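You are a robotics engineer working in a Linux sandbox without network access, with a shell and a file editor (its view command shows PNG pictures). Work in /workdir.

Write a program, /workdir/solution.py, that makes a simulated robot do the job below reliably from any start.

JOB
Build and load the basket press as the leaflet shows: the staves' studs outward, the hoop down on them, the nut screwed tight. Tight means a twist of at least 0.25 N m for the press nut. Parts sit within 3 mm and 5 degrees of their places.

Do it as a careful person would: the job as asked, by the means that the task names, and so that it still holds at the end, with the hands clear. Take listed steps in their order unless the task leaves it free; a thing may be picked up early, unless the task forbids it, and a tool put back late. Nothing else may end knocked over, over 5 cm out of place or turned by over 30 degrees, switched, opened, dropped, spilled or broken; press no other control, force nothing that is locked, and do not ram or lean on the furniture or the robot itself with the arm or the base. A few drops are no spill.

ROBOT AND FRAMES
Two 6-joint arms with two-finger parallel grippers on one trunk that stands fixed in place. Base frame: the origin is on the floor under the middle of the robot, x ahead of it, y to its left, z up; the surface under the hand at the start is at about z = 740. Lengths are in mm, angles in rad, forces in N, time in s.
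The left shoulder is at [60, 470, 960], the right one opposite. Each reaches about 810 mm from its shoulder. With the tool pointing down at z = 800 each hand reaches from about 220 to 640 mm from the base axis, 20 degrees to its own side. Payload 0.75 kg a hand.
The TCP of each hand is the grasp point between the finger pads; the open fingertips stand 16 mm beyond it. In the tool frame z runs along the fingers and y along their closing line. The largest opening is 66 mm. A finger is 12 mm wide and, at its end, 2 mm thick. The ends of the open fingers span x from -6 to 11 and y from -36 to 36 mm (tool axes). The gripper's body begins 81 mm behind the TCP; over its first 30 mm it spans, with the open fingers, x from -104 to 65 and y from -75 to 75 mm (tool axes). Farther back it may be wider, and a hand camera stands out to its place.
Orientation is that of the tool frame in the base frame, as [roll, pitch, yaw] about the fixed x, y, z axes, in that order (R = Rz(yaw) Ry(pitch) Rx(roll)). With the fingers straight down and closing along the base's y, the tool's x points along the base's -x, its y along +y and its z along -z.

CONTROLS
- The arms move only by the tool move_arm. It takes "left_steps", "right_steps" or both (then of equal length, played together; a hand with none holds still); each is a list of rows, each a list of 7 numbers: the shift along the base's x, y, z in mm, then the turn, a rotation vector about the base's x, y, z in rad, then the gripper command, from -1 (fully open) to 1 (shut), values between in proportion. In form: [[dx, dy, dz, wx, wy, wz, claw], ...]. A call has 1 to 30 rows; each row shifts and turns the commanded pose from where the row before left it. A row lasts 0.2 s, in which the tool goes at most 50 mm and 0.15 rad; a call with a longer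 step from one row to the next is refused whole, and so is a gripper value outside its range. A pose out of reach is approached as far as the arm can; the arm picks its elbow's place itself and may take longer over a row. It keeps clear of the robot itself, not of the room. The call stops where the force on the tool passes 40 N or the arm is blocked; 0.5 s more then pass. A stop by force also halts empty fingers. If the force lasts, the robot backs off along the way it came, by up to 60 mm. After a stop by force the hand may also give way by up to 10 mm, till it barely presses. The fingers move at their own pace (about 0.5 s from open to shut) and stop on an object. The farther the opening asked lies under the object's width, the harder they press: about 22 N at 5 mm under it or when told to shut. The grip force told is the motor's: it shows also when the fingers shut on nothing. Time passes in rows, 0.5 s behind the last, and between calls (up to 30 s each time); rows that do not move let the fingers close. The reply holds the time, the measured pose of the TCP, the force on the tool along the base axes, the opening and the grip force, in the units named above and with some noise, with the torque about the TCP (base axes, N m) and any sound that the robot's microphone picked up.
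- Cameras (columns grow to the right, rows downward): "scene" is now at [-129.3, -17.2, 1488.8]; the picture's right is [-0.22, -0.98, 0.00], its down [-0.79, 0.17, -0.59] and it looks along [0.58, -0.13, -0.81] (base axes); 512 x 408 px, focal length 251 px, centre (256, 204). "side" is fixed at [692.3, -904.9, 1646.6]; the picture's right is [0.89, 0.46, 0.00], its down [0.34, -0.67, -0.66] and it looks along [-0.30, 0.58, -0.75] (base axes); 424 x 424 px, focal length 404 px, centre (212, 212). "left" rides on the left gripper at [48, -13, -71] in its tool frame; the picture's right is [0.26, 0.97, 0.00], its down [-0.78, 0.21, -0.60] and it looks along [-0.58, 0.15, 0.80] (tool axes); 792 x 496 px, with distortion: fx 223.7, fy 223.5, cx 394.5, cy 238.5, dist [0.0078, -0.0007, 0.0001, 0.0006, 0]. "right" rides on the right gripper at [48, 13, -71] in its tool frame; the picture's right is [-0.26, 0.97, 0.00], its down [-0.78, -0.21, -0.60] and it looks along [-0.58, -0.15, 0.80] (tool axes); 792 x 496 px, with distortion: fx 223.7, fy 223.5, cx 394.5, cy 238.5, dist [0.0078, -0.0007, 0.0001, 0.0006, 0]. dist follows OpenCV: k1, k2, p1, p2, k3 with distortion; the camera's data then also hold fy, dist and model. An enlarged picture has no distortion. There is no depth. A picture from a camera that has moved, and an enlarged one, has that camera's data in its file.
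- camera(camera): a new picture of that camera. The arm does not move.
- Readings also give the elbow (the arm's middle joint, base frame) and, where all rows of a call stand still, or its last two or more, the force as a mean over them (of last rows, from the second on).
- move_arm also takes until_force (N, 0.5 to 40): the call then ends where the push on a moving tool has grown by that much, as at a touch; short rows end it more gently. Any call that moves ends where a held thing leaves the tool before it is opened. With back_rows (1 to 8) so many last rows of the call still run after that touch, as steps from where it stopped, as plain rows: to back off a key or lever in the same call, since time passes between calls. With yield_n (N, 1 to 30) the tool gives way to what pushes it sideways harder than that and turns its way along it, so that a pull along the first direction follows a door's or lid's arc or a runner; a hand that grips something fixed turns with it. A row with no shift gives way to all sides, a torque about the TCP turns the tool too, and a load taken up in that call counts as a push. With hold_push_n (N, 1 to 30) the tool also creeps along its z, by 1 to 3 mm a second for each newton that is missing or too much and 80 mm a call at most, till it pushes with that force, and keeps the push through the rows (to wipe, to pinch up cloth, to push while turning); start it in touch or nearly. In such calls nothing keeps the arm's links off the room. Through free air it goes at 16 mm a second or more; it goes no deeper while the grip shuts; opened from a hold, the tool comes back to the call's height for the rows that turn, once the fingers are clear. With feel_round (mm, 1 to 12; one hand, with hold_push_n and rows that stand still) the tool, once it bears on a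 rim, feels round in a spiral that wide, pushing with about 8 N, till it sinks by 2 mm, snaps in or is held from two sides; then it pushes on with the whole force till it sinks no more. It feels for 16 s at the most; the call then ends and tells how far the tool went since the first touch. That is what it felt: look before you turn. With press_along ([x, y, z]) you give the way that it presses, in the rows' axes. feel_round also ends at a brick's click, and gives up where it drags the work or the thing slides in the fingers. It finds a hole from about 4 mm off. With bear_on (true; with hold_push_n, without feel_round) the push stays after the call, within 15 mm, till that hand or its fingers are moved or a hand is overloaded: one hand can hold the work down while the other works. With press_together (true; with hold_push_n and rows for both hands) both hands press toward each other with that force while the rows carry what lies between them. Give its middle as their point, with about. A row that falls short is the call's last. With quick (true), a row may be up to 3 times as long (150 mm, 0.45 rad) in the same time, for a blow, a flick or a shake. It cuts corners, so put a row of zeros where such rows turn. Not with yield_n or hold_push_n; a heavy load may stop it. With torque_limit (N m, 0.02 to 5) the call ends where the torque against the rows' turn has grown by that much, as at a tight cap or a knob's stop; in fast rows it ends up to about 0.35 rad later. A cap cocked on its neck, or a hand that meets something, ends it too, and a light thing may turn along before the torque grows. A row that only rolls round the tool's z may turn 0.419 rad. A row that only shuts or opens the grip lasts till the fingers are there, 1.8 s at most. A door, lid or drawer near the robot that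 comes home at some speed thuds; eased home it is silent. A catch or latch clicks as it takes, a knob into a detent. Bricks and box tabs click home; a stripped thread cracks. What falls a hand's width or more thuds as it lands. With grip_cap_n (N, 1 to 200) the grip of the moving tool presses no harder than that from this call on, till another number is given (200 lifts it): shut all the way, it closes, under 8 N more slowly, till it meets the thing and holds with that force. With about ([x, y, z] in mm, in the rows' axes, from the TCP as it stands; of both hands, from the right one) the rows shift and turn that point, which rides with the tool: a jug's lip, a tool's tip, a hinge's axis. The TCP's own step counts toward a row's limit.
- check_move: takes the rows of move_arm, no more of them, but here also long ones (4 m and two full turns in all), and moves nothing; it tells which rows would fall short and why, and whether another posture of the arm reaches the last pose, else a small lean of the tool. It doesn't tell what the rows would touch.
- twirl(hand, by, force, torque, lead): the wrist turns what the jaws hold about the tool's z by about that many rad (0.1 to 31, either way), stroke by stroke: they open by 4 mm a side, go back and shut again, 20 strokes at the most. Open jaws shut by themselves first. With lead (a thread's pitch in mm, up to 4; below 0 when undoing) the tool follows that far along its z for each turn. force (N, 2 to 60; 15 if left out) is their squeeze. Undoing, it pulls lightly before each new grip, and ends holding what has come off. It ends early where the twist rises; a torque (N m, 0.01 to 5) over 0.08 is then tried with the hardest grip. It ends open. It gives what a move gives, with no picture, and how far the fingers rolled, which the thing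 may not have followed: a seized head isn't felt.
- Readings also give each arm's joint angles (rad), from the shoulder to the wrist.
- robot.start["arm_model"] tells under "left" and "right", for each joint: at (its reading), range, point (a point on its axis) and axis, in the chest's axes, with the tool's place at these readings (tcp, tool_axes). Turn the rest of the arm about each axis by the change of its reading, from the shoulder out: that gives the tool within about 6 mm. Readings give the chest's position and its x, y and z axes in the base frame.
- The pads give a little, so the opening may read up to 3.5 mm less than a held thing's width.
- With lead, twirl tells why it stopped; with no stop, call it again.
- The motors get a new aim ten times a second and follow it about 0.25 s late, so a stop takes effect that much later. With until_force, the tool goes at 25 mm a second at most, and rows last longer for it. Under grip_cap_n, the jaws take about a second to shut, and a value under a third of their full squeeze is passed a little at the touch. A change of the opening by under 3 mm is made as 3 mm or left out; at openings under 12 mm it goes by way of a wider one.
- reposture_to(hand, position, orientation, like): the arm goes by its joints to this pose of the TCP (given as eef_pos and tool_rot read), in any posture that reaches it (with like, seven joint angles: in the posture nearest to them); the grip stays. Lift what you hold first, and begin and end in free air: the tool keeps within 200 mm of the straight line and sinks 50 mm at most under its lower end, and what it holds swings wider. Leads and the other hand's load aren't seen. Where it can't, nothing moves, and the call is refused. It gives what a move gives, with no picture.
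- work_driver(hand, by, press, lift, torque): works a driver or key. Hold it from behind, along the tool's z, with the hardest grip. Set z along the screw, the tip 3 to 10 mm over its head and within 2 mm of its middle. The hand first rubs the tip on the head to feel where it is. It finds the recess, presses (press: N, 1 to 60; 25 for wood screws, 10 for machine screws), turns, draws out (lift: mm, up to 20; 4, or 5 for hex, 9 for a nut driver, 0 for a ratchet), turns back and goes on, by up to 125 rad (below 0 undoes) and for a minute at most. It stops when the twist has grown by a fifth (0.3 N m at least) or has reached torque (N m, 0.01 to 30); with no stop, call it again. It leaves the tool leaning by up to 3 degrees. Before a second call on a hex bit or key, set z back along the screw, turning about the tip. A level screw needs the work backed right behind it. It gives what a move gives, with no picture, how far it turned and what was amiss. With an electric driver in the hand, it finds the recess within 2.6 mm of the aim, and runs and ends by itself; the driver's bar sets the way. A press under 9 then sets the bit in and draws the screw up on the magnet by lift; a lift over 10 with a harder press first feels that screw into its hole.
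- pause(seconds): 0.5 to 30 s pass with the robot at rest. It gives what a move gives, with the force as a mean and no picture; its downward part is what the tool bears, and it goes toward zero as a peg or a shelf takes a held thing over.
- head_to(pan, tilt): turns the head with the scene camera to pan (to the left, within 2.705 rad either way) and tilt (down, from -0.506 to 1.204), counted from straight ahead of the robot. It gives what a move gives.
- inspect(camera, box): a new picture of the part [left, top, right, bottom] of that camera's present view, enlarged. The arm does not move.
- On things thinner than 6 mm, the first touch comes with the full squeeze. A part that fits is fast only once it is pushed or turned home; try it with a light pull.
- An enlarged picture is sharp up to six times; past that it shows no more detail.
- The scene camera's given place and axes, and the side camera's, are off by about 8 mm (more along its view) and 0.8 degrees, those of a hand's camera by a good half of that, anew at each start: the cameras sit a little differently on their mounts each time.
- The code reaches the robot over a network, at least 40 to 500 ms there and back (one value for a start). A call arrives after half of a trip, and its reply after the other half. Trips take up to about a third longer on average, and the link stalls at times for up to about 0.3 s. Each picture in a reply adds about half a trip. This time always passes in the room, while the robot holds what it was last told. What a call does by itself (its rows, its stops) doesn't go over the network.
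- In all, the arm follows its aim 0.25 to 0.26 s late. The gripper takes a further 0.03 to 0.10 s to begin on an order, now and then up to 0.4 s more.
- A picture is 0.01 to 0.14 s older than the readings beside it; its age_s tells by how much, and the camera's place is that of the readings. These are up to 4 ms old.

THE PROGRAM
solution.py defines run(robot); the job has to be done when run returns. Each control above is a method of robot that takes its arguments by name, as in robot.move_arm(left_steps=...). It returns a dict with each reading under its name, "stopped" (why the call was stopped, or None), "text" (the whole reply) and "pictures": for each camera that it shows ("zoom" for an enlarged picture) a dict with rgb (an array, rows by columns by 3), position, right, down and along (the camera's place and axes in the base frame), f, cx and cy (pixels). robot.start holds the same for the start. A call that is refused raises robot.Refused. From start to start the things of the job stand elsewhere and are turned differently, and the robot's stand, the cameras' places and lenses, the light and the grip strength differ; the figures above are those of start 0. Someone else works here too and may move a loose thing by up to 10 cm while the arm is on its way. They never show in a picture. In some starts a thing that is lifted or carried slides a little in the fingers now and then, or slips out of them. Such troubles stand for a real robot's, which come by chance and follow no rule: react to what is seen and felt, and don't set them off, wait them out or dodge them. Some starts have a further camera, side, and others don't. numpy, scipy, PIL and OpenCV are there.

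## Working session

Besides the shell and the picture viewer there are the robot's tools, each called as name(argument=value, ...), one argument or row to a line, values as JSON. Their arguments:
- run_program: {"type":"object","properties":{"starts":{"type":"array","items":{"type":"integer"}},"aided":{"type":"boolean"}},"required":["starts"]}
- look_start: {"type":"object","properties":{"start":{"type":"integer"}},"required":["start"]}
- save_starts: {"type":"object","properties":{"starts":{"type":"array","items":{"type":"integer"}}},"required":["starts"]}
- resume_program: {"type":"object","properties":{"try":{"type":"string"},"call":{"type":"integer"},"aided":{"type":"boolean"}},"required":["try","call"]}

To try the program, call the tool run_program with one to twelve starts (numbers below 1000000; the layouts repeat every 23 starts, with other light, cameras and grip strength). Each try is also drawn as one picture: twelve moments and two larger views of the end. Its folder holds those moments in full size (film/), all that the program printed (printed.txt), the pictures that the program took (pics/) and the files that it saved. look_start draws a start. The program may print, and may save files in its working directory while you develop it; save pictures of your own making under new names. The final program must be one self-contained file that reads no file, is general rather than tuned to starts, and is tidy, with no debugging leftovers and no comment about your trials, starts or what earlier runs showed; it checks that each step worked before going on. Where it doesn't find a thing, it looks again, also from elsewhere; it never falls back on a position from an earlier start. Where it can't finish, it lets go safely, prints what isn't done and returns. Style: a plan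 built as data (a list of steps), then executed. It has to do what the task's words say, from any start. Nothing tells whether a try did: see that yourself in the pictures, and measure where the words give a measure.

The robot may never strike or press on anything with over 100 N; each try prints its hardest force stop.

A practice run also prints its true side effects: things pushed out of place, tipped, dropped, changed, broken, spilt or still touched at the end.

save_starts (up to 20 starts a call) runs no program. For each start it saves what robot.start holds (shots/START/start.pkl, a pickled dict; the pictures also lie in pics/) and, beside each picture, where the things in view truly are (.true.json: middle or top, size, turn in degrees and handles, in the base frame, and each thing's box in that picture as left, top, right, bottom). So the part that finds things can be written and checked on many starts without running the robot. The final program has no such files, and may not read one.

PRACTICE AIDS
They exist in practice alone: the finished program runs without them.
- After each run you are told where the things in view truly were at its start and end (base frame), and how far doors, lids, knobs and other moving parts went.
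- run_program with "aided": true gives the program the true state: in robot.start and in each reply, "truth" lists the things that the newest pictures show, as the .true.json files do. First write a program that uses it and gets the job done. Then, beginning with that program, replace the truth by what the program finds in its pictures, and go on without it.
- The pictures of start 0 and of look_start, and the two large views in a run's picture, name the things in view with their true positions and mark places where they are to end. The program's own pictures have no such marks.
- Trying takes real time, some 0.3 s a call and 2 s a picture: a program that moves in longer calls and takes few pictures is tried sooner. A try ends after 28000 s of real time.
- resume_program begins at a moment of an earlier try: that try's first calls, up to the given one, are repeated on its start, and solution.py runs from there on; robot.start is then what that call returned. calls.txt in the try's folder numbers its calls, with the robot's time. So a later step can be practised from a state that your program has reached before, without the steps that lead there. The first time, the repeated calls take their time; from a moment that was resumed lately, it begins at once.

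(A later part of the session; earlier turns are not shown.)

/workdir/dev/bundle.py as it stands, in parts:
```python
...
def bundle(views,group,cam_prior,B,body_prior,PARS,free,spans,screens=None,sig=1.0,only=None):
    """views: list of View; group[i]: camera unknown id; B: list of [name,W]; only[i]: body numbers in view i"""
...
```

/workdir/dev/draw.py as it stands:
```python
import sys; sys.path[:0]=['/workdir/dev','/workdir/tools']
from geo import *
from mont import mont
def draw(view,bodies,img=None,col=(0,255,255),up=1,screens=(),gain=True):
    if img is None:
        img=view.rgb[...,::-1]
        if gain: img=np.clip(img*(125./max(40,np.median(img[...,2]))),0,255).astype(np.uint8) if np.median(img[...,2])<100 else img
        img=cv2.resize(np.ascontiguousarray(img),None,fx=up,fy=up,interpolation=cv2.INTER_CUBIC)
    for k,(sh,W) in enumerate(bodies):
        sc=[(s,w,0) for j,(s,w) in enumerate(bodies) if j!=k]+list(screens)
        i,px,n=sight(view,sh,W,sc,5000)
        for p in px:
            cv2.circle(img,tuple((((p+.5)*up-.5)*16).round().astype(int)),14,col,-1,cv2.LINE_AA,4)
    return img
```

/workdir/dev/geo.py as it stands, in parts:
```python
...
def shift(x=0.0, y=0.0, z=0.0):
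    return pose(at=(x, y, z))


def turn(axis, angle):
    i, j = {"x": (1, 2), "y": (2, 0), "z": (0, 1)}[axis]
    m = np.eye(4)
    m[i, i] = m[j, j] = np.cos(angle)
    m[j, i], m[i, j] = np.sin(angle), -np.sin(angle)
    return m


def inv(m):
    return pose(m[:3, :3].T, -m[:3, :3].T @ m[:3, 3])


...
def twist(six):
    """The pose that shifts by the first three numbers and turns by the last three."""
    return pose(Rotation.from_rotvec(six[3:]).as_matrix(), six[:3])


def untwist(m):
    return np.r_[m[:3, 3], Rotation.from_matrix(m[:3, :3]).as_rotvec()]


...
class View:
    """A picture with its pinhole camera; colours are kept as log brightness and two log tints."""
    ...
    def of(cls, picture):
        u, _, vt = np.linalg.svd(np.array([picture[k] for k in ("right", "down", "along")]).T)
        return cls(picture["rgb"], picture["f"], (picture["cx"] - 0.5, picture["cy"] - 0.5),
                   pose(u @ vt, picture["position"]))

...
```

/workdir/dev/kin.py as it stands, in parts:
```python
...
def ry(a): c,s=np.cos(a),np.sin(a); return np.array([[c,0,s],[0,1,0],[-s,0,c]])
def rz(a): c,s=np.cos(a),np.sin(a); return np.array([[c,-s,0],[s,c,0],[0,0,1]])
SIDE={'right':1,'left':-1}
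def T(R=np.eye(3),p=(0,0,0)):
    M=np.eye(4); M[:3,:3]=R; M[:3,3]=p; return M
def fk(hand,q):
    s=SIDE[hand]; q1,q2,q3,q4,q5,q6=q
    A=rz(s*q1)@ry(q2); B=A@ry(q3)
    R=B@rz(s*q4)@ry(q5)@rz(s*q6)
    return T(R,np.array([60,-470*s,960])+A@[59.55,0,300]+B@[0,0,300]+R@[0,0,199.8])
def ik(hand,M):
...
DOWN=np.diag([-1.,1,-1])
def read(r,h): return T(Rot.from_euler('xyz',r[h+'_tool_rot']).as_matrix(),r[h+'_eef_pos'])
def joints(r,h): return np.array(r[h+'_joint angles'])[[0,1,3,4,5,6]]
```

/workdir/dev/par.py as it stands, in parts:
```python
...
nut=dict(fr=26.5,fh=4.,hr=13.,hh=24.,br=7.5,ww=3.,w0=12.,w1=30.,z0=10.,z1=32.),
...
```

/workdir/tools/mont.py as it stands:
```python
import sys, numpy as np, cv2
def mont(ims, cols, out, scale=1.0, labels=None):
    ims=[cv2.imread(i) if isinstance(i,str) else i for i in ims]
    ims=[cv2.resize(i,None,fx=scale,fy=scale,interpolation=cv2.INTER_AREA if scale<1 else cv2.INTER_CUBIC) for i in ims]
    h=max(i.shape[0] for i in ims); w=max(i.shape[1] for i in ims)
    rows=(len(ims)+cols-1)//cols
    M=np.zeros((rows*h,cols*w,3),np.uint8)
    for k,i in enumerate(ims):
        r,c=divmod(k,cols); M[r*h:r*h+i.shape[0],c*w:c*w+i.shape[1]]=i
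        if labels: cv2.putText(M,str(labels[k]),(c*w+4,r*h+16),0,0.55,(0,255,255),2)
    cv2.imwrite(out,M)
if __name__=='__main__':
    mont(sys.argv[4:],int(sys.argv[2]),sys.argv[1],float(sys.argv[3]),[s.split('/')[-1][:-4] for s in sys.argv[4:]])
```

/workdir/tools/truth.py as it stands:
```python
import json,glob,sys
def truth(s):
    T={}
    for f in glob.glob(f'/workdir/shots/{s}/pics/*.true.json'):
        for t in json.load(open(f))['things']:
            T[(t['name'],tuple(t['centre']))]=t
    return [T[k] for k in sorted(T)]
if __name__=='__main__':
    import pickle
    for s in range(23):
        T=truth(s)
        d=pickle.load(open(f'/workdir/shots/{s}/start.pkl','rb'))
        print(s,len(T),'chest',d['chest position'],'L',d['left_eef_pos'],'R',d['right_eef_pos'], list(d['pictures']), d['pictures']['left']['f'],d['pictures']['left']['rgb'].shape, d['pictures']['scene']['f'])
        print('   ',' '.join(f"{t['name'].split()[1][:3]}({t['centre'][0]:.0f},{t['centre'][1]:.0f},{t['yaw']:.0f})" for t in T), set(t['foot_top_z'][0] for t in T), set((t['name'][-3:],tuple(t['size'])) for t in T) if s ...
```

View /workdir/v/a.png

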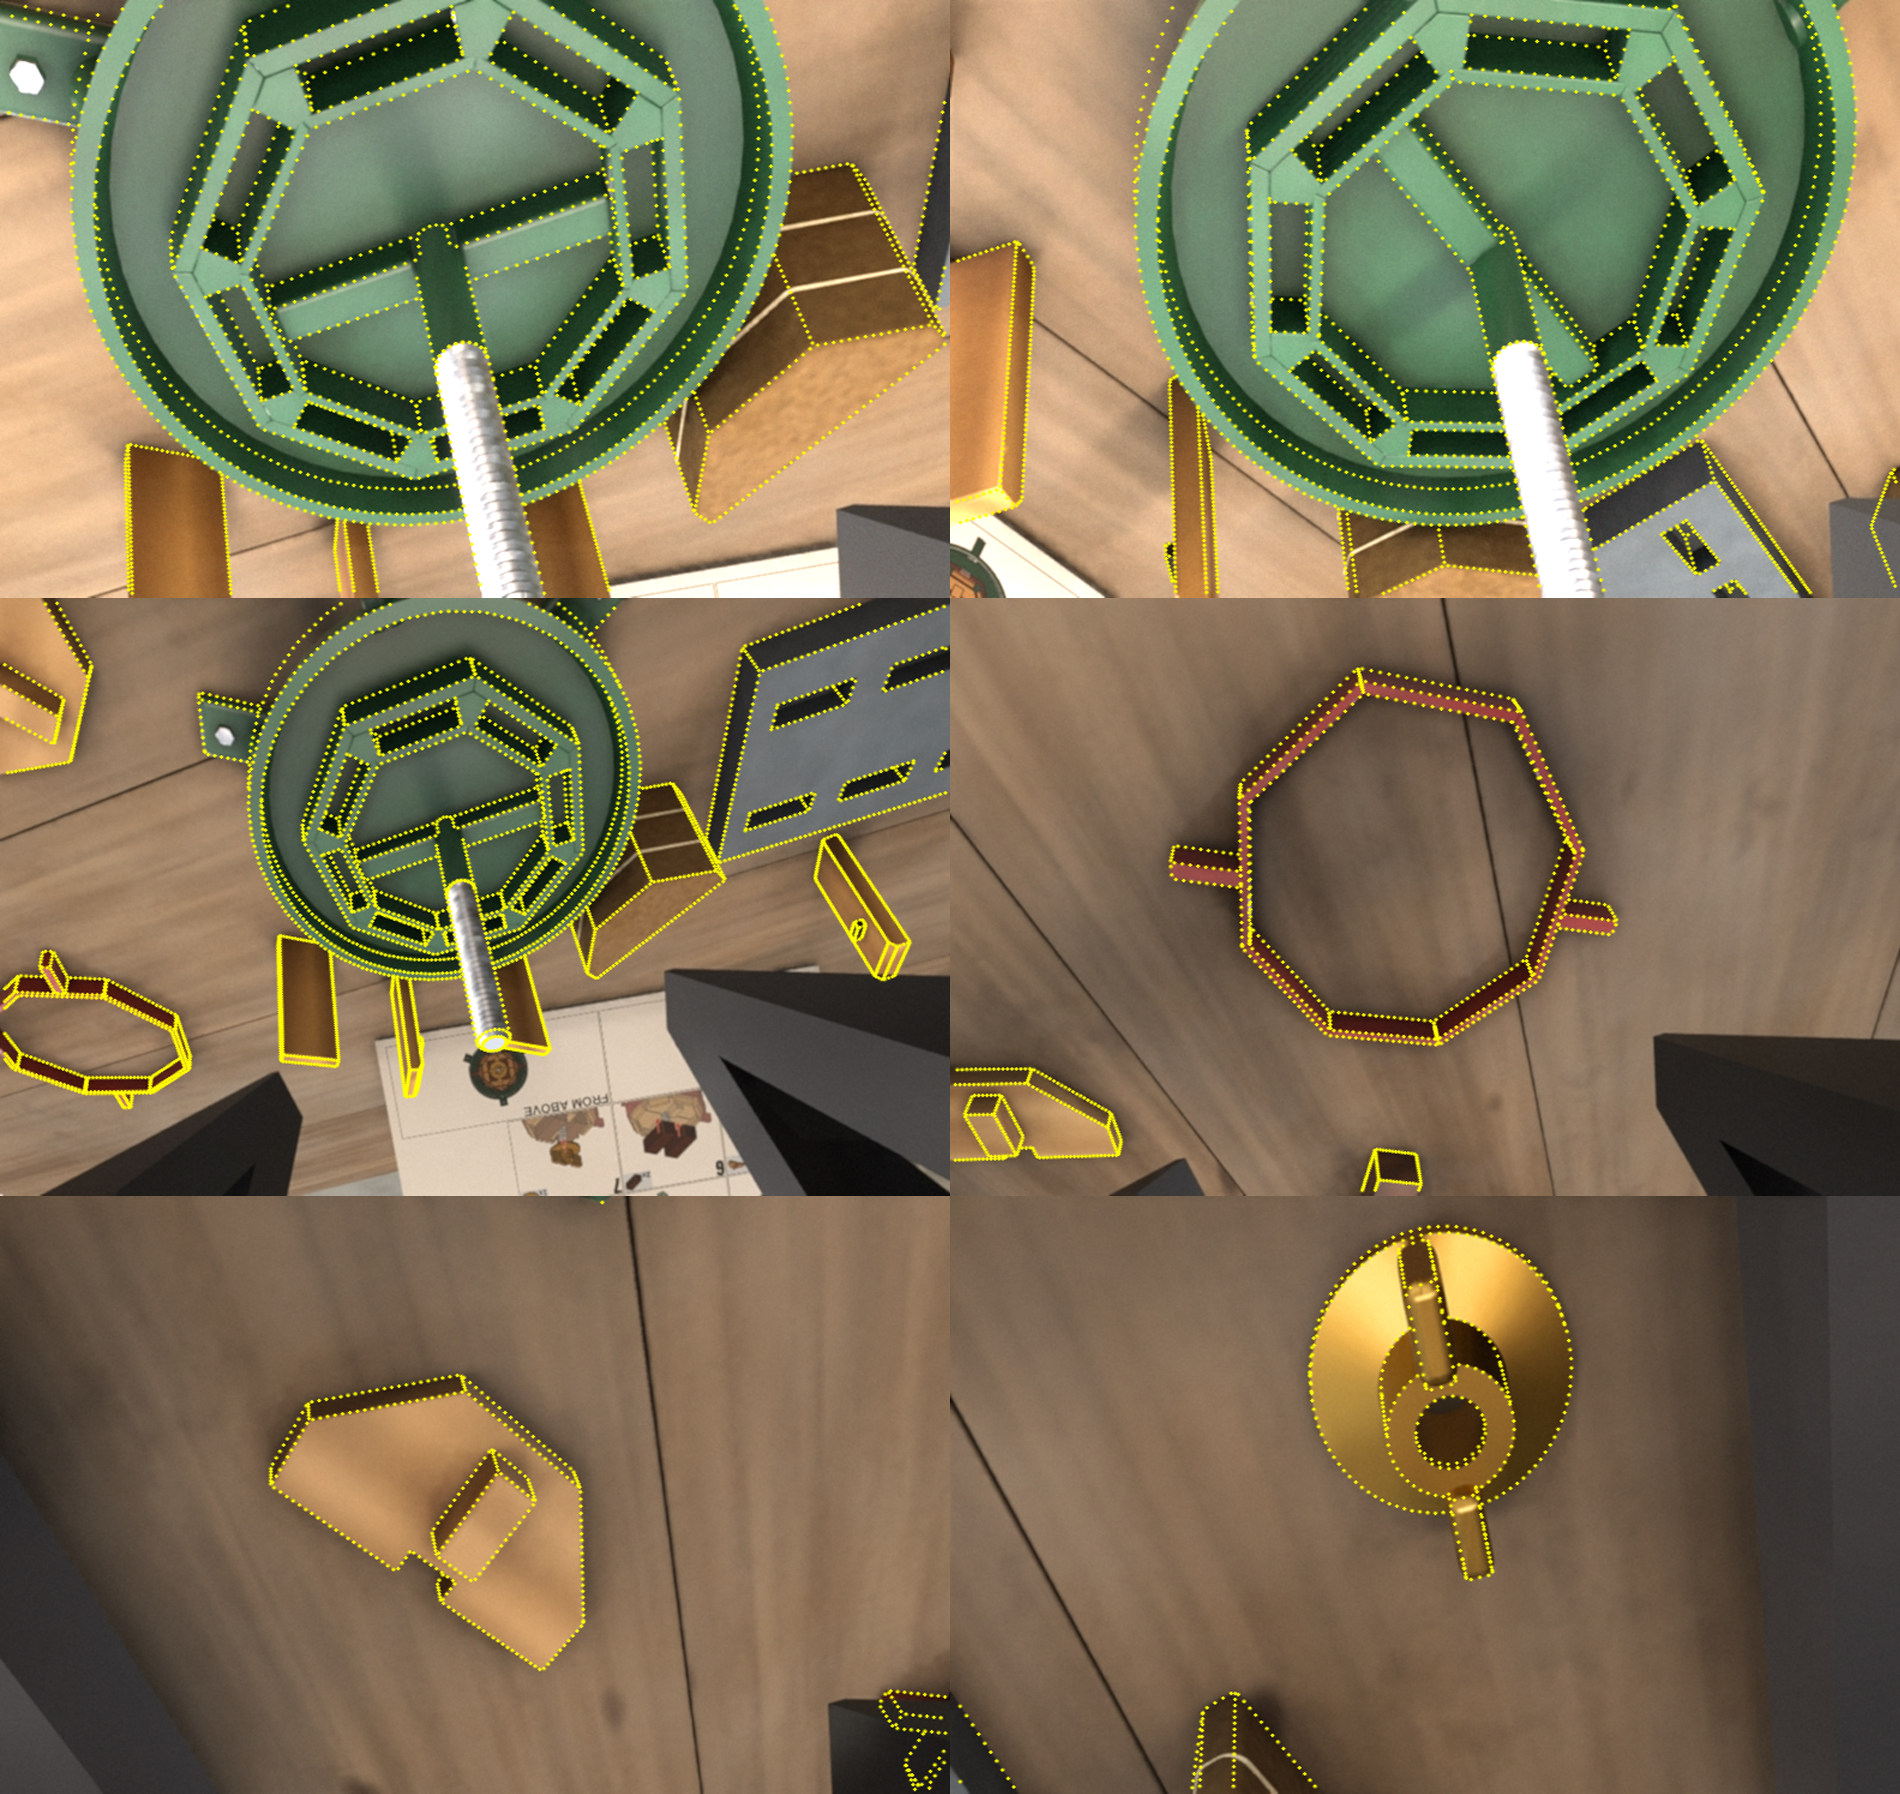

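```bash
cd /workdir/dev
cat > g4.py <<'E'
from bundle import *
import kin
from scipy.optimize import least_squares
L=pickle.load(open('/workdir/runs/007_start0/log.pkl','rb'))
B,cams,P=pickle.load(open('b2.pkl','rb'))
for i in (0,9): print(untwist(inv(View.of(L[i]['pic']).camera)@cams[i]))
for h in('right','left'):
    I=[i for i in range(18,len(L),2) if L[i]['cam']==h]
    Q=[];C=[]
    for i in I:
        M=kin.read(L[i]['r'],h); C0=View.of(L[i]['pic']).camera; mount=inv(M)@C0
        q=kin.ik(h,M); Tt=cams[i]@inv(mount); dq=kin.ik(h,Tt)-q
        print(i,q,'dq deg',np.degrees(dq),'tcp err',(Tt-M)[:3,3])
        Q.append(q);C.append(cams[i])
    print(mount.round(4))
    def res(x,pr=True):
        r=[]
        for q,c in zip(Q,C):
            M=kin.fk(h,q+x[:6])@twist(x[6:12])@mount
            e=untwist(inv(M)@c); r.append(np.r_[e[:3],e[3:]*250])
        return np.r_[np.concatenate(r),x/np.array([.03]*6+[3]*3+[.008]*3)*.7] if pr else np.array(r)
    s=least_squares(res,np.zeros(12)); print(np.degrees(s.x[:6]),s.x[6:9],np.degrees(s.x[9:])); print(res(s.x,False).std(0)); print(res(s.x,False))
E
python3 g4.py
```

```text
[ 7.73  6.28 16.15 -0.   -0.01 -0.  ]
[-1.59  1.58 -5.55  0.01  0.    0.01]
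18 [ 0.69  0.18  1.36 -0.01  1.61  0.69] dq deg [ 0.39 -0.74  1.36 -0.96 -2.64  2.32] tcp err [ 3.01  1.76 -1.73]
20 [ 1.18 -0.21  2.01 -0.5   1.19  1.33] dq deg [ 0.66 -0.61  0.63 -0.86 -1.76  2.44] tcp err [-0.79  4.65  1.8 ]
22 [ 0.23 -0.3   2.08  0.48  1.13 -1.13] dq deg [ 1.08 -0.61  0.53 -1.12 -2.77  3.12] tcp err [4.2  1.86 0.5 ]
24 [ 0.35  0.27  1.31  0.31  1.65 -1.83] dq deg [ 1.24 -1.17  1.77 -0.69 -3.38  2.94] tcp err [ 0.16  7.55 -1.71]
26 [ 0.61  0.33  1.14  0.08  1.74 -2.29] dq deg [ 1.38 -1.43  2.38 -0.59 -3.46  3.25] tcp err [-3.22  8.39 -1.76]
28 [ 1.13  0.49  1.06 -0.41  1.87  2.06] dq deg [ 0.77 -1.57  2.67 -0.48 -2.79  3.08] tcp err [-2.83  1.91 -1.2 ]
30 [ 0.64 -0.21  1.89  0.05  1.2   2.93] dq deg [ 1.47 -1.63  2.17 -0.86 -2.8   3.34] tcp err [-4.93  3.73 -0.94]
32 [-0.19 -0.13  1.99  0.06  1.02 -0.21] dq deg [-0.26 -0.51  0.59 -0.78 -2.27  1.74] tcp err [ 3.63 -4.97  1.7 ]
34 [ 0.17  0.29  1.49 -0.3   1.45  1.82] dq deg [ 0.09 -1.83  2.89 -0.82 -3.05  2.24] tcp err [-2.25 -1.95 -0.73]
36 [-0.39  0.43  1.26  0.27  1.6  -2.  ] dq deg [ 0.41 -1.22  2.04 -0.51 -3.25  2.19] tcp err [ 2.62  0.52 -2.03]
38 [-0.79 -0.05  1.91  0.23  1.1  -0.89] dq deg [-0.57 -0.06  0.33 -0.43 -2.45  1.26] tcp err [ 0.73 -9.13 -0.16]
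40 [-0.25  0.09  1.73 -0.32  1.3   1.43] dq deg [-0.61 -1.36  1.99 -0.76 -2.77  1.52] tcp err [-2.13 -5.18 -0.26]
42 [-0.77  0.6   0.95  0.21  1.82 -2.33] dq deg [-0.09 -2.05  3.41 -0.3  -3.89  1.65] tcp err [-0.01 -1.57 -1.42]
44 [ 0.85 -0.74  2.44 -0.24  1.27  0.89] dq deg [ 0.51 -0.82  0.54 -0.91 -1.65  2.34] tcp err [3.02 2.04 1.07]
46 [ 0.83 -0.08  1.95 -0.21  1.51  2.46] dq deg [ 1.09 -1.61  2.01 -0.41 -2.29  3.04] tcp err [-4.21  1.27 -2.31]
48 [-0.09 -0.38  2.22  0.29  1.36 -1.75] dq deg [ 1.02 -1.15  1.13 -0.62 -2.73  2.95] tcp err [ 2.52  1.16 -2.13]
50 [ 1.4  -0.36  2.08 -0.3   1.41  1.44] dq deg [ 1.01 -0.52  0.72 -0.9  -1.88  2.88] tcp err [-1.15  4.43 -0.46]
52 [ 1.15  0.2   1.46 -0.13  1.78  2.74] dq deg [ 1.22 -1.39  2.12 -0.24 -2.72  3.28] tcp err [-6.03  2.61 -2.77]
54 [ 0.56 -0.46  2.15  0.26  1.33 -1.08] dq deg [ 2.07 -0.47  0.61 -1.27 -3.13  4.06] tcp err [ 2.76  6.72 -0.96]
56 [ 1.47  0.36  1.34 -0.31  1.44  1.51] dq deg [ 0.55 -0.4   0.89 -0.76 -2.26  2.53] tcp err [-1.9   4.96 -0.66]
58 [ 1.05  0.1   1.72  0.19  1.1  -0.6 ] dq deg [ 1.1   0.42 -0.35 -1.24 -2.43  3.21] tcp err [1.14 9.93 0.2 ]
[[ -0.26  -0.78  -0.58  48.21]
 [  0.97  -0.21  -0.15  13.02]
 [  0.    -0.6    0.8  -70.67]
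 [  0.     0.     0.     1.  ]]
[ 0.61 -0.81  1.35 -0.74 -2.68  2.36] [-2.94 -2.76 -0.74] [ 0.39 -0.12  0.17]
[3.19 2.05 2.47 0.49 0.51 0.59]
[[-0.08 -1.48  0.02 -0.44  0.2   0.33]
 [ 2.46 -0.15 -2.32 -0.4  -0.61  0.07]
 [ 1.35  1.49 -0.07 -0.52  0.29 -0.87]
 [ 2.11  0.67  1.7   0.5  -0.26 -0.82]
 [ 0.78  2.1   3.46  0.94  0.06 -0.02]
 [-3.01 -1.76 -0.12 -0.29 -0.34  0.46]
 [-3.35  2.05  0.53  1.06  1.26  0.43]
 [-3.69  0.84 -0.37 -0.02  0.28 -0.04]
 [-2.47  1.22  3.59 -0.68  0.51  0.71]
 [ 2.3  -3.44 -2.2  -0.04  0.17 -0.21]
 [-7.07 -0.92 -1.65 -0.73  0.76  0.45]
 [-1.84  3.01  4.96 -0.05 -0.33  0.81]
 [ 6.67 -4.66 -3.73 -0.44 -0.94 -1.43]
 [ 0.98  1.13 -3.25  0.32 -0.02  0.24]
 [-3.34  0.61 -0.31  0.04  0.24  0.76]
 [ 1.76  0.46 -1.46 -0.23 -0.4  -0.47]
 [ 2.35 -1.8  -3.8  -0.3  -0.44  0.39]
 [-3.95 -0.37  0.23  0.16 -0.16  0.29]
 [ 3.39  2.57  1.27  0.16 -0.71 -0.91]
 [ 2.24 -3.26 -0.76  0.1  -0.23  0.01]
 [ 2.31  1.86  4.36  0.69  0.42 -0.22]]
60 [ 1.26  0.13  1.6  -0.3   1.35  1.32] dq deg [ 0.57  0.27 -0.5  -0.66  1.05 -0.05] tcp err [-1.82  0.1   1.24]
62 [ 0.76  0.04  1.71  0.26  1.23 -0.9 ] dq deg [-0.36 -0.74  0.86 -0.49  0.25 -0.9 ] tcp err [-0.98  6.33 -0.31]
64 [ 0.94 -0.43  2.24 -0.29  1.19  1.02] dq deg [ 1.14  0.07 -0.21 -0.93  1.12  0.58] tcp err [-2.28  0.3   1.27]
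66 [ 0.88  0.11  1.71 -0.2   1.58  2.49] dq deg [ 0.16  1.08 -1.54 -0.61  1.3  -0.46] tcp err [ 3.06 -1.87  1.78]
68 [ 0.26 -0.25  2.11  0.3   1.26 -1.42] dq deg [-0.75 -0.44  0.21 -0.53  0.71 -1.16] tcp err [-1.82  5.7   0.53]
[[  0.26  -0.78  -0.58  47.46]
 [  0.97   0.2    0.15 -12.42]
 [  0.    -0.6    0.8  -70.77]
 [  0.     0.     0.     1.  ]]
[-0.03  0.24 -0.29 -0.56  0.52 -0.49] [ 3.89 -2.02 -1.76] [-0.19 -0.06  0.04]
[0.24 0.36 0.42 0.28 0.18 0.14]
[[ 0.47  0.47  0.09  0.43 -0.14 -0.04]
 [-0.14 -0.56 -0.17 -0.16  0.31  0.07]
 [-0.2  -0.03  0.33  0.12  0.08  0.26]
 [-0.06 -0.27 -0.8  -0.41 -0.19 -0.14]
 [-0.12  0.25  0.33  0.01 -0.02 -0.08]]
```

```bash
cd /workdir/dev; cat > g5.py <<'E'
from bundle import *
import kin
from scipy.optimize import least_squares
L=pickle.load(open('/workdir/runs/007_start0/log.pkl','rb'))
B,cams,P=pickle.load(open('b2.pkl','rb'))
h='right'
I=[i for i in range(18,len(L),2) if L[i]['cam']==h]
Q=[kin.ik(h,kin.read(L[i]['r'],h)) for i in I];C=[cams[i] for i in I]
mount=inv(kin.read(L[18]['r'],h))@View.of(L[18]['pic']).camera
prev=[kin.joints(pickle.load(open('/workdir/shots/0/start.pkl','rb')),h)]+Q[:-1]
def fk(q,x):
    M=shift(60,-470,960)@twist(x['base'])@turn('z',q[0])@turn('y',q[1])@shift(59.55,0,300+x['len'][0])@turn('y',q[2])@shift(0,0,300+x['len'][1])@turn('z',q[3])@turn('y',q[4])@turn('z',q[5])@shift(0,0,199.8)
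    return M@twist(x['mount'])
PR=dict(off=[.04]*6,mount=[3]*3+[.008]*3,gain=[.03]*6,len=[5,5],base=[5]*3+[.01]*3,grav=[.03]*3,back=[.005]*6,sin=[.02]*12,sin2=[.02]*12)
for use in(['gain'],['len'],['base'],['grav'],['back'],['sin'],['sin2'],['gain','grav'],['gain','back'],['gain','grav','back'],['sin','grav','back'],['gain','len','base','grav','back']):
    ks=['off','mount']+use
    def un(x):
        d={k:np.zeros(len(v)) for k,v in PR.items()};a=0
        for k in ks: d[k]=x[a:a+len(PR[k])]*PR[k];a+=len(PR[k])
        return d
    def res(x,pr=True):
        d=un(x);r=[]
        for q,c,p in zip(Q,C,prev):
            g=np.array([0,np.sin(q[1]+.2)+.6*np.sin(q[1]+q[2]),np.sin(q[1]+q[2]),0,kin.fk(h,q)[:2,2]@[np.cos(q[0]),np.sin(q[0])],0])*np.r_[0,d['grav'][:2],0,d['grav'][2],0]
            M=fk(q+d['off']+d['gain']*(q-[0,0,1.5,0,1.5,0])+g+d['back']*np.sign(q-p)+d['sin'][:6]*np.sin(q)+d['sin'][6:]*np.cos(q)+d['sin2'][:6]*np.sin(2*q)+d['sin2'][6:]*np.cos(2*q),d)@mount
            e=untwist(inv(M)@c); r.append(np.r_[e[:3],e[3:]*250])
        return np.r_[np.concatenate(r),x*.5] if pr else np.array(r)
    s=least_squares(res,np.zeros(sum(len(PR[k]) for k in ks))); print(use,res(s.x,False).std(0),{k:(un(s.x)[k]*(1 if k in('len',) else 100)).round(1).tolist() for k in use})
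E
python3 g5.py
```

```text
['gain'] [2.06 0.81 1.45 0.52 1.46 1.01] {'gain': [1.2, 0.3, -0.5, -0.3, -0.7, 0.2]}
['len'] [2.94 1.82 2.5  0.47 0.48 0.45] {'len': [-2.2, -3.3]}
['base'] [0.48 0.39 0.37 0.36 0.34 0.26] {'base': [-708.8, 19.5, -27.1, -0.1, -0.2, 0.0]}
['grav'] [3.16 1.87 2.47 0.48 0.64 0.69] {'grav': [0.5, 0.8, -0.5]}
['back'] [3.08 1.79 2.42 0.47 0.74 0.66] {'back': [0.2, -0.1, -0.4, 0.1, -0.2, 0.1]}
['sin'] [1.83 0.83 1.33 0.51 1.49 1.14] {'sin': [1.5, 0.2, -0.3, 0.2, 1.0, 0.6, 0.4, 1.1, 0.6, -1.1, 0.5, -0.1]}
['sin2'] [1.91 1.07 1.38 0.62 1.44 1.18] {'sin2': [0.9, 0.2, 0.3, -0.5, 0.6, -0.2, -0.3, 0.3, -0.0, -0.5, -0.2, 0.1]}
['gain', 'grav'] [2.04 0.84 1.43 0.49 1.47 1.  ] {'gain': [1.2, -1.6, -0.5, -0.2, -1.1, 0.2], 'grav': [2.0, -1.9, -0.8]}
['gain', 'back'] [2.03 0.79 1.42 0.56 1.41 0.99] {'gain': [1.2, 0.4, -0.3, -0.5, -0.6, 0.4], 'back': [-0.1, -0.1, -0.2, 0.0, -0.2, -0.3]}
['gain', 'grav', 'back'] [2.   0.82 1.4  0.54 1.43 0.97] {'gain': [1.2, -1.2, -0.4, -0.5, -0.9, 0.4], 'grav': [1.7, -2.9, -0.9], 'back': [-0.1, -0.1, -0.2, -0.0, -0.2, -0.3]}
['sin', 'grav', 'back'] [1.72 0.81 1.29 0.51 1.4  1.21] {'sin': [1.6, 1.3, -0.8, 0.3, -0.4, 1.0, 0.6, 1.7, 0.5, -1.4, 0.9, -0.1], 'grav': [-1.1, -1.3, -1.3], 'back': [-0.0, -0.2, -0.3, 0.1, -0.2, -0.3]}
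['gain', 'len', 'base', 'grav', 'back'] [0.39 0.36 0.27 0.34 0.34 0.24] {'gain': [0.1, -1.2, 0.5, 0.1, 0.2, -0.1], 'len': [-1.0, 0.0], 'base': [-694.3, 24.6, -29.8, -0.1, -0.2, 0.0], 'grav': [1.8, -0.4, 0.1], 'back': [0.1, 0.0, 0.0, 0.0, 0.0, 0.0]}
```

```bash
cd /workdir
cat > solution.py <<'E'
import numpy as np, pickle, os, time, sys
sys.path.insert(0,'/workdir/dev')
from kin import *
LOG=[];MV=[]
def run(robot):
    S={'r':robot.start}; CMD={h:read(robot.start,h) for h in SIDE}
    def path(h,qs,grip=-1,tag=''):
        rows=[];P=CMD[h]
        for q in qs:
            N=fk(h,q); rows.append([*(N[:3,3]-P[:3,3]),*Rot.from_matrix(N[:3,:3]@P[:3,:3].T).as_rotvec(),grip]);P=N
        for i in range(0,len(rows),30): S['r']=robot.move_arm(**{h+'_steps':rows[i:i+30]})
        CMD[h]=P; MV.append((tag,h,qs[-1],ik(h,read(S['r'],h)),joints(S['r'],h),S['r'][h+'_ft_force']))
        if S['r']['stopped']: print(tag,S['r']['stopped'])
    def go(h,M,grip=-1):
        q0=ik(h,CMD[h]); q1=ik(h,M)
        n=int(max(np.abs(q1-q0).max()/0.07,np.linalg.norm(M[:3,3]-CMD[h][:3,3])/25))+1
        path(h,[q0+(q1-q0)*min(1,i/n) for i in range(1,n+2)],grip,'go')
    def shot(cam,tag,box=None,at=None,half=None):
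        if at is not None:
            p0=robot.start['pictures'][cam]; C=T(np.array([p0['right'],p0['down'],p0['along']]).T,p0['position'])
            x=C[:3,:3].T@(np.array(at)-C[:3,3]); u=x[0]/x[2]*p0['f']+p0['cx']; v=x[1]/x[2]*p0['f']+p0['cy']; k=half*p0['f']/x[2]
            H,W=p0['rgb'].shape[:2]
            box=[int(max(0,u-k)),int(max(0,v-k)),int(min(W,u+k)),int(min(H,v+k))]
        r=robot.inspect(camera=cam,box=box)
        LOG.append(dict(tag=tag,cam=cam,pic=r['pictures']['zoom'],r={a:b for a,b in S['r'].items() if a not in('pictures','truth')}))
    go('left',T(DOWN,[260,380,1120]))
    for P in([400,-200,990],[300,-20,930]):
        go('right',T(DOWN,[P[0],P[1],1050]));go('right',T(DOWN,P)); q=ik('right',CMD['right'])
        for d in [*range(0,7),*range(6,-7,-1),*range(-6,1)]: path('right',[q+d*0.004]*2,tag='sweep')
        up=ik('right',T(DOWN,np.array(P)+[0,0,12]))-q; lead=np.sign(up+1e-6)*np.maximum(np.abs(up),.025)
        for k in range(6):
            qq=q+(k//2)*0.001
            path('right',[qq+lead,qq+lead,qq+lead*.6,qq+lead*.3,qq+lead*.1,qq,qq],tag='lead')
        for k in range(6):
            qq=q+(k//2)*0.001
            path('right',[qq+(-1)**(i//2+k)*.02*(1-(i//2)/8) for i in range(16)]+[qq],tag='dither')
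    for yaw,tilt,g in[(0,0,-1),(1.57,0,-1),(3.14,0,1),(-1.57,0,0),(.8,-.9,-1),(.8,-1.4,1)]:
        M=T(rz(yaw)@DOWN@ry(-tilt),[330,-250,1000] if tilt==0 else [500,-100,1030]); go('right',M,g); path('right',[ik('right',M)]*3,g)
        for c in('scene','side'): shot(c,'hand',at=M[:3,3]-100*M[:3,2],half=170)
        shot('right','fingers',box=[0,0,792,496])
    go('right',T(DOWN,[260,-500,1120]))
    for c in('scene','side'): shot(c,'all',box=[0,0,*robot.start['pictures'][c]['rgb'].shape[1::-1]]); shot(c,'leaflet',at=[750,-100,850],half=300)
    shot('left','all',box=[0,0,792,496])
    pickle.dump((LOG,MV),open('log.pkl','wb'))
E
```

```text
(no output)
```

run_program(
  starts=[0],
)

```text
start 0: the program crashed; ended at 200 s after 105 calls; force stops 0; side effects: none; picture: runs/008_start0/film.png
truly, at the start (base frame, mm): oak stave middle [308.0, 195.0, 792.0], turned -113.0 degrees; oak stave middle [306.0, 292.0, 792.0], turned 86.0 degrees; oak stave middle [524.0, -269.0, 792.0], turned 156.0 degrees; oak stave middle [520.0, -189.0, 792.0], turned 50.0 degrees; oak stave middle [243.0, 203.0, 792.0], turned -15.0 degrees; oak stave middle [534.0, 56.0, 792.0], turned 10.0 degrees; oak stave middle [232.0, -226.0, 792.0], turned -169.0 degrees; oak stave middle [468.0, -326.0, 792.0], turned 54.0 degrees; iron hoop middle [488.0, -524.0, 748.0], turned -27.0 degrees; pomace parcel middle [456.0, -104.0, 780.0], turned 126.0 degrees; half board middle [280.0, -364.0, 753.0], turned -55.0 degrees; press block middle [271.0, -708.0, 753.0], turned 79.0 degrees; pomace parcel middle [312.0, 92.0, 780.0], turned -75.0 degrees; half board middle [259.0, -561.0, 753.0], turned -21.0 degrees; press block middle [420.0, -699.0, 753.0],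 turned -32.0 degrees; press nut middle [236.0, -14.0, 756.0], turned 87.0 degrees
truly, at the end (base frame, mm): oak stave middle [308.0, 195.0, 792.0], turned -113.0 degrees; oak stave middle [306.0, 292.0, 792.0], turned 86.0 degrees; oak stave middle [524.0, -269.0, 792.0], turned 156.0 degrees; oak stave middle [520.0, -189.0, 792.0], turned 50.0 degrees; oak stave middle [243.0, 203.0, 792.0], turned -15.0 degrees; oak stave middle [534.0, 56.0, 792.0], turned 10.0 degrees; oak stave middle [232.0, -226.0, 792.0], turned -169.0 degrees; oak stave middle [468.0, -326.0, 792.0], turned 54.0 degrees; iron hoop middle [488.0, -524.0, 748.0], turned -27.0 degrees; pomace parcel middle [456.0, -104.0, 780.0], turned 126.0 degrees; half board middle [280.0, -364.0, 753.0], turned -55.0 degrees; press block middle [271.0, -708.0, 753.0], turned 79.0 degrees; pomace parcel middle [312.0, 92.0, 780.0], turned -75.0 degrees; half board middle [259.0, -561.0, 753.0], turned -21.0 degrees; press block middle [420.0, -699.0, 753.0], turned -32.0 degrees; press nut middle [236.0, -14.0, 756.0], turned 87.0 degrees
Traceback (most recent call last):
  File "solution.py", line 38, in run
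    M=T(rz(yaw)@DOWN@ry(-tilt),[330,-250,1000] if tilt==0 else [500,-100,1030]); go('right',M,g); path('right',[ik('right',M)]*3,g)
                                                                                 ~~^^^^^^^^^^^^^
  File "solution.py", line 16, in go
    n=int(max(np.abs(q1-q0).max()/0.07,np.linalg.norm(M[:3,3]-CMD[h][:3,3])/25))+1
                     ~~^~~
TypeError: unsupported operand type(s) for -: 'NoneType' and 'float'
```

```bash
cd /workdir; sed -i 's/DOWN@ry(-tilt)/DOWN@ry(tilt)/' solution.py; python3 - <<'E'
import sys; sys.path.insert(0,'dev')
from kin import *
for yaw,tilt in[(.8,-.9),(.8,-1.4)]: print(ik('right',T(rz(yaw)@DOWN@ry(tilt),[500,-100,1030])))
print(ik('right',T(DOWN,[260,-500,1120])))
E
sed -i 's/\[500,-100,1030\]/[560,-60,1030]/; s/(.8,-1.4,1)/(.5,-1.3,1)/' solution.py; python3 - <<'E'
import sys; sys.path.insert(0,'/workdir/dev')
from kin import *
for yaw,tilt in[(.8,-.9),(.5,-1.3)]: print(ik('right',T(rz(yaw)@DOWN@ry(tilt),[560,-60,1030])))
E
```

```text
[ 0.66163538  0.24650516  1.6018496   0.2734278   0.41162125 -0.33792781]
[ 0.64695845  0.25485164  1.92382288  2.79559573  0.45890946 -2.85520066]
[-0.14888995 -0.49486546  1.83868751  0.          1.7977706  -0.14888995]
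[ 0.65083999  0.49268497  1.21842262  0.22561813  0.5472679  -0.28669275]
[ 0.7648273   0.45034193  1.53460118 -2.04466918  0.28737597  2.13429613]
```

run_program(
  starts=[0],
)

```text
start 0: the program ran to its end; ended at 234 s after 124 calls; force stops 0; side effects: none; picture: runs/009_start0/film.png
truly, at the start (base frame, mm): oak stave middle [308.0, 195.0, 792.0], turned -113.0 degrees; oak stave middle [306.0, 292.0, 792.0], turned 86.0 degrees; oak stave middle [524.0, -269.0, 792.0], turned 156.0 degrees; oak stave middle [520.0, -189.0, 792.0], turned 50.0 degrees; oak stave middle [243.0, 203.0, 792.0], turned -15.0 degrees; oak stave middle [534.0, 56.0, 792.0], turned 10.0 degrees; oak stave middle [232.0, -226.0, 792.0], turned -169.0 degrees; oak stave middle [468.0, -326.0, 792.0], turned 54.0 degrees; iron hoop middle [488.0, -524.0, 748.0], turned -27.0 degrees; pomace parcel middle [456.0, -104.0, 780.0], turned 126.0 degrees; half board middle [280.0, -364.0, 753.0], turned -55.0 degrees; press block middle [271.0, -708.0, 753.0], turned 79.0 degrees; pomace parcel middle [312.0, 92.0, 780.0], turned -75.0 degrees; half board middle [259.0, -561.0, 753.0], turned -21.0 degrees; press block middle [420.0, -699.0, 753.0], turned -32.0 degrees; press nut middle [236.0, -14.0, 756.0], turned 87.0 degrees
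truly, at the end (base frame, mm): oak stave middle [308.0, 195.0, 792.0], turned -113.0 degrees; oak stave middle [306.0, 292.0, 792.0], turned 86.0 degrees; oak stave middle [524.0, -269.0, 792.0], turned 156.0 degrees; oak stave middle [520.0, -189.0, 792.0], turned 50.0 degrees; oak stave middle [243.0, 203.0, 792.0], turned -15.0 degrees; oak stave middle [534.0, 56.0, 792.0], turned 10.0 degrees; oak stave middle [232.0, -226.0, 792.0], turned -169.0 degrees; oak stave middle [468.0, -326.0, 792.0], turned 54.0 degrees; iron hoop middle [488.0, -524.0, 748.0], turned -27.0 degrees; pomace parcel middle [456.0, -104.0, 780.0], turned 126.0 degrees; half board middle [280.0, -364.0, 753.0], turned -55.0 degrees; press block middle [271.0, -708.0, 753.0], turned 79.0 degrees; pomace parcel middle [312.0, 92.0, 780.0], turned -75.0 degrees; half board middle [259.0, -561.0, 753.0], turned -21.0 degrees; press block middle [420.0, -699.0, 753.0], turned -32.0 degrees; press nut middle [236.0, -14.0, 756.0], turned 87.0 degrees
```

```bash
cd /workdir/dev; cat > g6.py <<'E'
from draw import *
import pickle,kin
np.set_printoptions(precision=1,suppress=True,linewidth=160)
LOG,MV=pickle.load(open('/workdir/runs/009_start0/log.pkl','rb'))
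for k,(tag,h,qc,qr,qj,f) in enumerate(MV[:86]):
    if tag!='sweep' or k<32: print(tag,(qr-qc)*1000,'xyz',(kin.fk(h,qr)-kin.fk(h,qc))[:3,3])
mont([l['pic']['rgb'][...,::-1] for l in LOG if l['tag']=='hand'],4,'/workdir/v/a.png',1)
mont([l['pic']['rgb'][...,::-1] for l in LOG if l['tag']!='hand'],4,'/workdir/v/b.png',.62)
E
python3 g6.py
```

```text
go [-15.3   8.9 -20.7  10.7  19.2 -11.3] xyz [0.9 1.  4.1]
go [ 3.4  0.9  0.4  3.9 11.  -1. ] xyz [-3.1  0.4 -0.5]
go [ 1.6 -6.8  7.2  2.9 -2.6 -4.4] xyz [-1.9  0.1  0.8]
sweep [ 1.4 -6.8  8.5  2.9 -4.  -4.6] xyz [-1.9  0.   0.4]
sweep [-3.3 -5.9  8.9 -0.8 -8.6 -0.2] xyz [ 0.5 -1.6 -0.1]
sweep [ -2.8  -9.9  12.7  -0.7 -12.1  -0.4] xyz [ 0.1 -1.6  0.5]
sweep [-4.  -7.8  8.9  0.5 -8.4  0.5] xyz [ 0.5 -1.7  0.7]
sweep [ -0.9  -9.8   7.4  -3.3 -10.6   0.5] xyz [ 0.7 -0.8  2. ]
sweep [ -4.9 -11.7   9.5  -3.1 -13.1  -2.4] xyz [ 1.8 -2.1  2.1]
sweep [ -3.2 -11.7   5.1  -2.9  -9.8  -1.5] xyz [ 1.6 -1.2  3.4]
sweep [ -3.4 -12.    7.6  -3.  -10.7  -1.7] xyz [ 1.3 -1.6  2.8]
sweep [ 0.6 -5.  11.6  1.7 -2.4  1.9] xyz [-2.3 -1.2 -1.2]
sweep [ 3.6 -0.7  9.5  3.9  2.3  4.4] xyz [-3.7 -0.1 -2.3]
sweep [ 5.1  2.3 14.3  4.9 -0.2  7.4] xyz [-4.7  0.2 -5.1]
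sweep [ 5.6  6.2 14.8 -1.5  1.5  7.6] xyz [-4.3 -0.8 -6.9]
sweep [ 5.3  9.1 18.4 -0.5 -2.5  3.9] xyz [-4.4 -0.7 -9.3]
sweep [ 4.3 14.1 11.2  0.9  0.8  2.4] xyz [-3.3 -0.  -9.4]
sweep [ 2.3 17.   8.6  3.1  2.4  0.8] xyz [-2.7 -0.  -9.9]
sweep [ 1.4 15.6 11.7  4.   2.3 -1.6] xyz [ -3.1  -0.6 -10.3]
sweep [ 0.3 13.9 11.4  3.4 -2.9 -2. ] xyz [-1.8 -0.4 -9.5]
sweep [ 0.9 16.8 12.   4.4  1.6 -0.9] xyz [ -2.8  -0.5 -11. ]
sweep [ 2.8 19.7 11.7  0.6  4.3  0.1] xyz [ -3.1  -0.7 -12.3]
sweep [ 4.2 14.8 15.9  1.9  1.4  0.8] xyz [ -4.   -0.2 -11.5]
sweep [ 4.7 14.2 15.2  0.7  1.1  0.4] xyz [ -3.8  -0.1 -11. ]
sweep [-1.   9.3 10.1 -0.  -3.3 -3.9] xyz [-0.8 -1.2 -7.2]
sweep [-3.6  4.8  7.2 -2.5 -9.1 -6.7] xyz [ 1.5 -1.4 -4.2]
sweep [-3.9  1.1  2.5 -1.2 -5.5 -5.8] xyz [ 1.6 -1.2 -1.2]
sweep [-3.1 -2.8  7.5 -1.2 -6.5 -3.5] xyz [ 0.5 -1.6 -1. ]
sweep [ -3.8  -7.9  10.4  -1.  -10.7  -3.5] xyz [ 0.6 -1.8  0.4]
sweep [-2.7 -7.8  6.4  0.1 -7.5 -3.2] xyz [ 0.5 -1.1  1.5]
lead [ 3.3 -5.5 -2.4  4.   2.2 -0.9] xyz [-1.4  1.7  3.1]
lead [ 1.5 -5.8  7.2  6.  -6.1  2.2] xyz [-1.7  1.   0.4]
lead [ 4.6 -7.8  0.2  2.6  1.7  0.5] xyz [-2.1  1.6  3.3]
lead [ 3.1 -3.9 -4.9  5.9  5.4  1.8] xyz [-1.6  2.   3.1]
lead [ 3.3 -5.5  4.9  5.6 -4.9 -1.4] xyz [-1.9  1.7  1. ]
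lead [ 0.8 -6.   4.6  6.8 -2.6  0.1] xyz [-1.7  0.8  1.3]
dither [ 1.9  7.5  9.3  0.6 -7.  -1.9] xyz [-1.1  0.3 -6. ]
dither [-1.2  4.6  4.4  0.6  0.7 -2.9] xyz [-0.6 -1.  -3.3]
dither [-0.1  8.1  4.5 -1.6 -2.5 -3.7] xyz [-0.1 -0.5 -4.9]
dither [-2.   4.6  4.   3.7  0.1 -4.3] xyz [-0.6 -0.6 -3.2]
dither [-0.9 -0.5 11.3  1.9 -4.6 -3.1] xyz [-1.5 -1.2 -3.1]
dither [-0.5  5.5 10.   0.3 -1.7 -2.5] xyz [-1.5 -1.4 -5.3]
go [ 3.2  1.5  3.9 -5.  -0.6  0.3] xyz [-0.7  0.1 -1.9]
go [ 3.7 21.5 11.7 -4.6 -5.6  2.8] xyz [ -2.1  -1.9 -14.4]
lead [ 5.2 -5.6  5.2  0.8 -1.   3.5] xyz [-2.9  0.5  1.3]
lead [ 5.1 -6.3 12.6  3.8 -4.8  4.1] xyz [-3.9 -0.2 -0.5]
lead [ 4.5 -5.3  7.   1.8 -1.5  2.4] xyz [-3.   0.1  0.6]
lead [ 6.2 -6.4  5.5 -5.   1.   3.2] xyz [-2.6 -0.2  1.6]
lead [ 5.9 -7.2 13.1 -0.1 -4.6  4.9] xyz [-3.6 -0.5 -0.2]
lead [ 7.3 -7.5 13.3 -2.4 -6.7  7.8] xyz [-3.7 -0.  -0.1]
dither [  5.    8.3  16.9  -7.4 -11.4   4.7] xyz [-2.  -1.5 -9.2]
dither [ 3.6  6.4 15.1 -7.5 -3.3  5.3] xyz [-1.9 -2.8 -7.7]
dither [  5.4   5.2  22.7  -8.  -11.2   8.2] xyz [-2.8 -2.7 -9.3]
dither [ 3.9  6.6 13.8 -4.4 -1.9  8. ] xyz [-2.6 -2.4 -7.4]
dither [ 4.1  7.4  9.3 -5.8 -4.8  5.1] xyz [-1.6 -1.  -6.5]
dither [ 1.2  8.1  7.7 -3.2 -0.3  1.9] xyz [-1.  -1.9 -6.4]
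go [ 0.5 10.7  1.  -2.2  5.6  3.5] xyz [-0.6 -0.8 -4. ]
 [ 0.5 10.3  1.8 -2.2  5.2  3.5] xyz [-0.7 -0.9 -4.1]
go [-2.9  6.4 -0.2  9.6 16.6 -3.3] xyz [-2.9 -1.2 -2.1]
```

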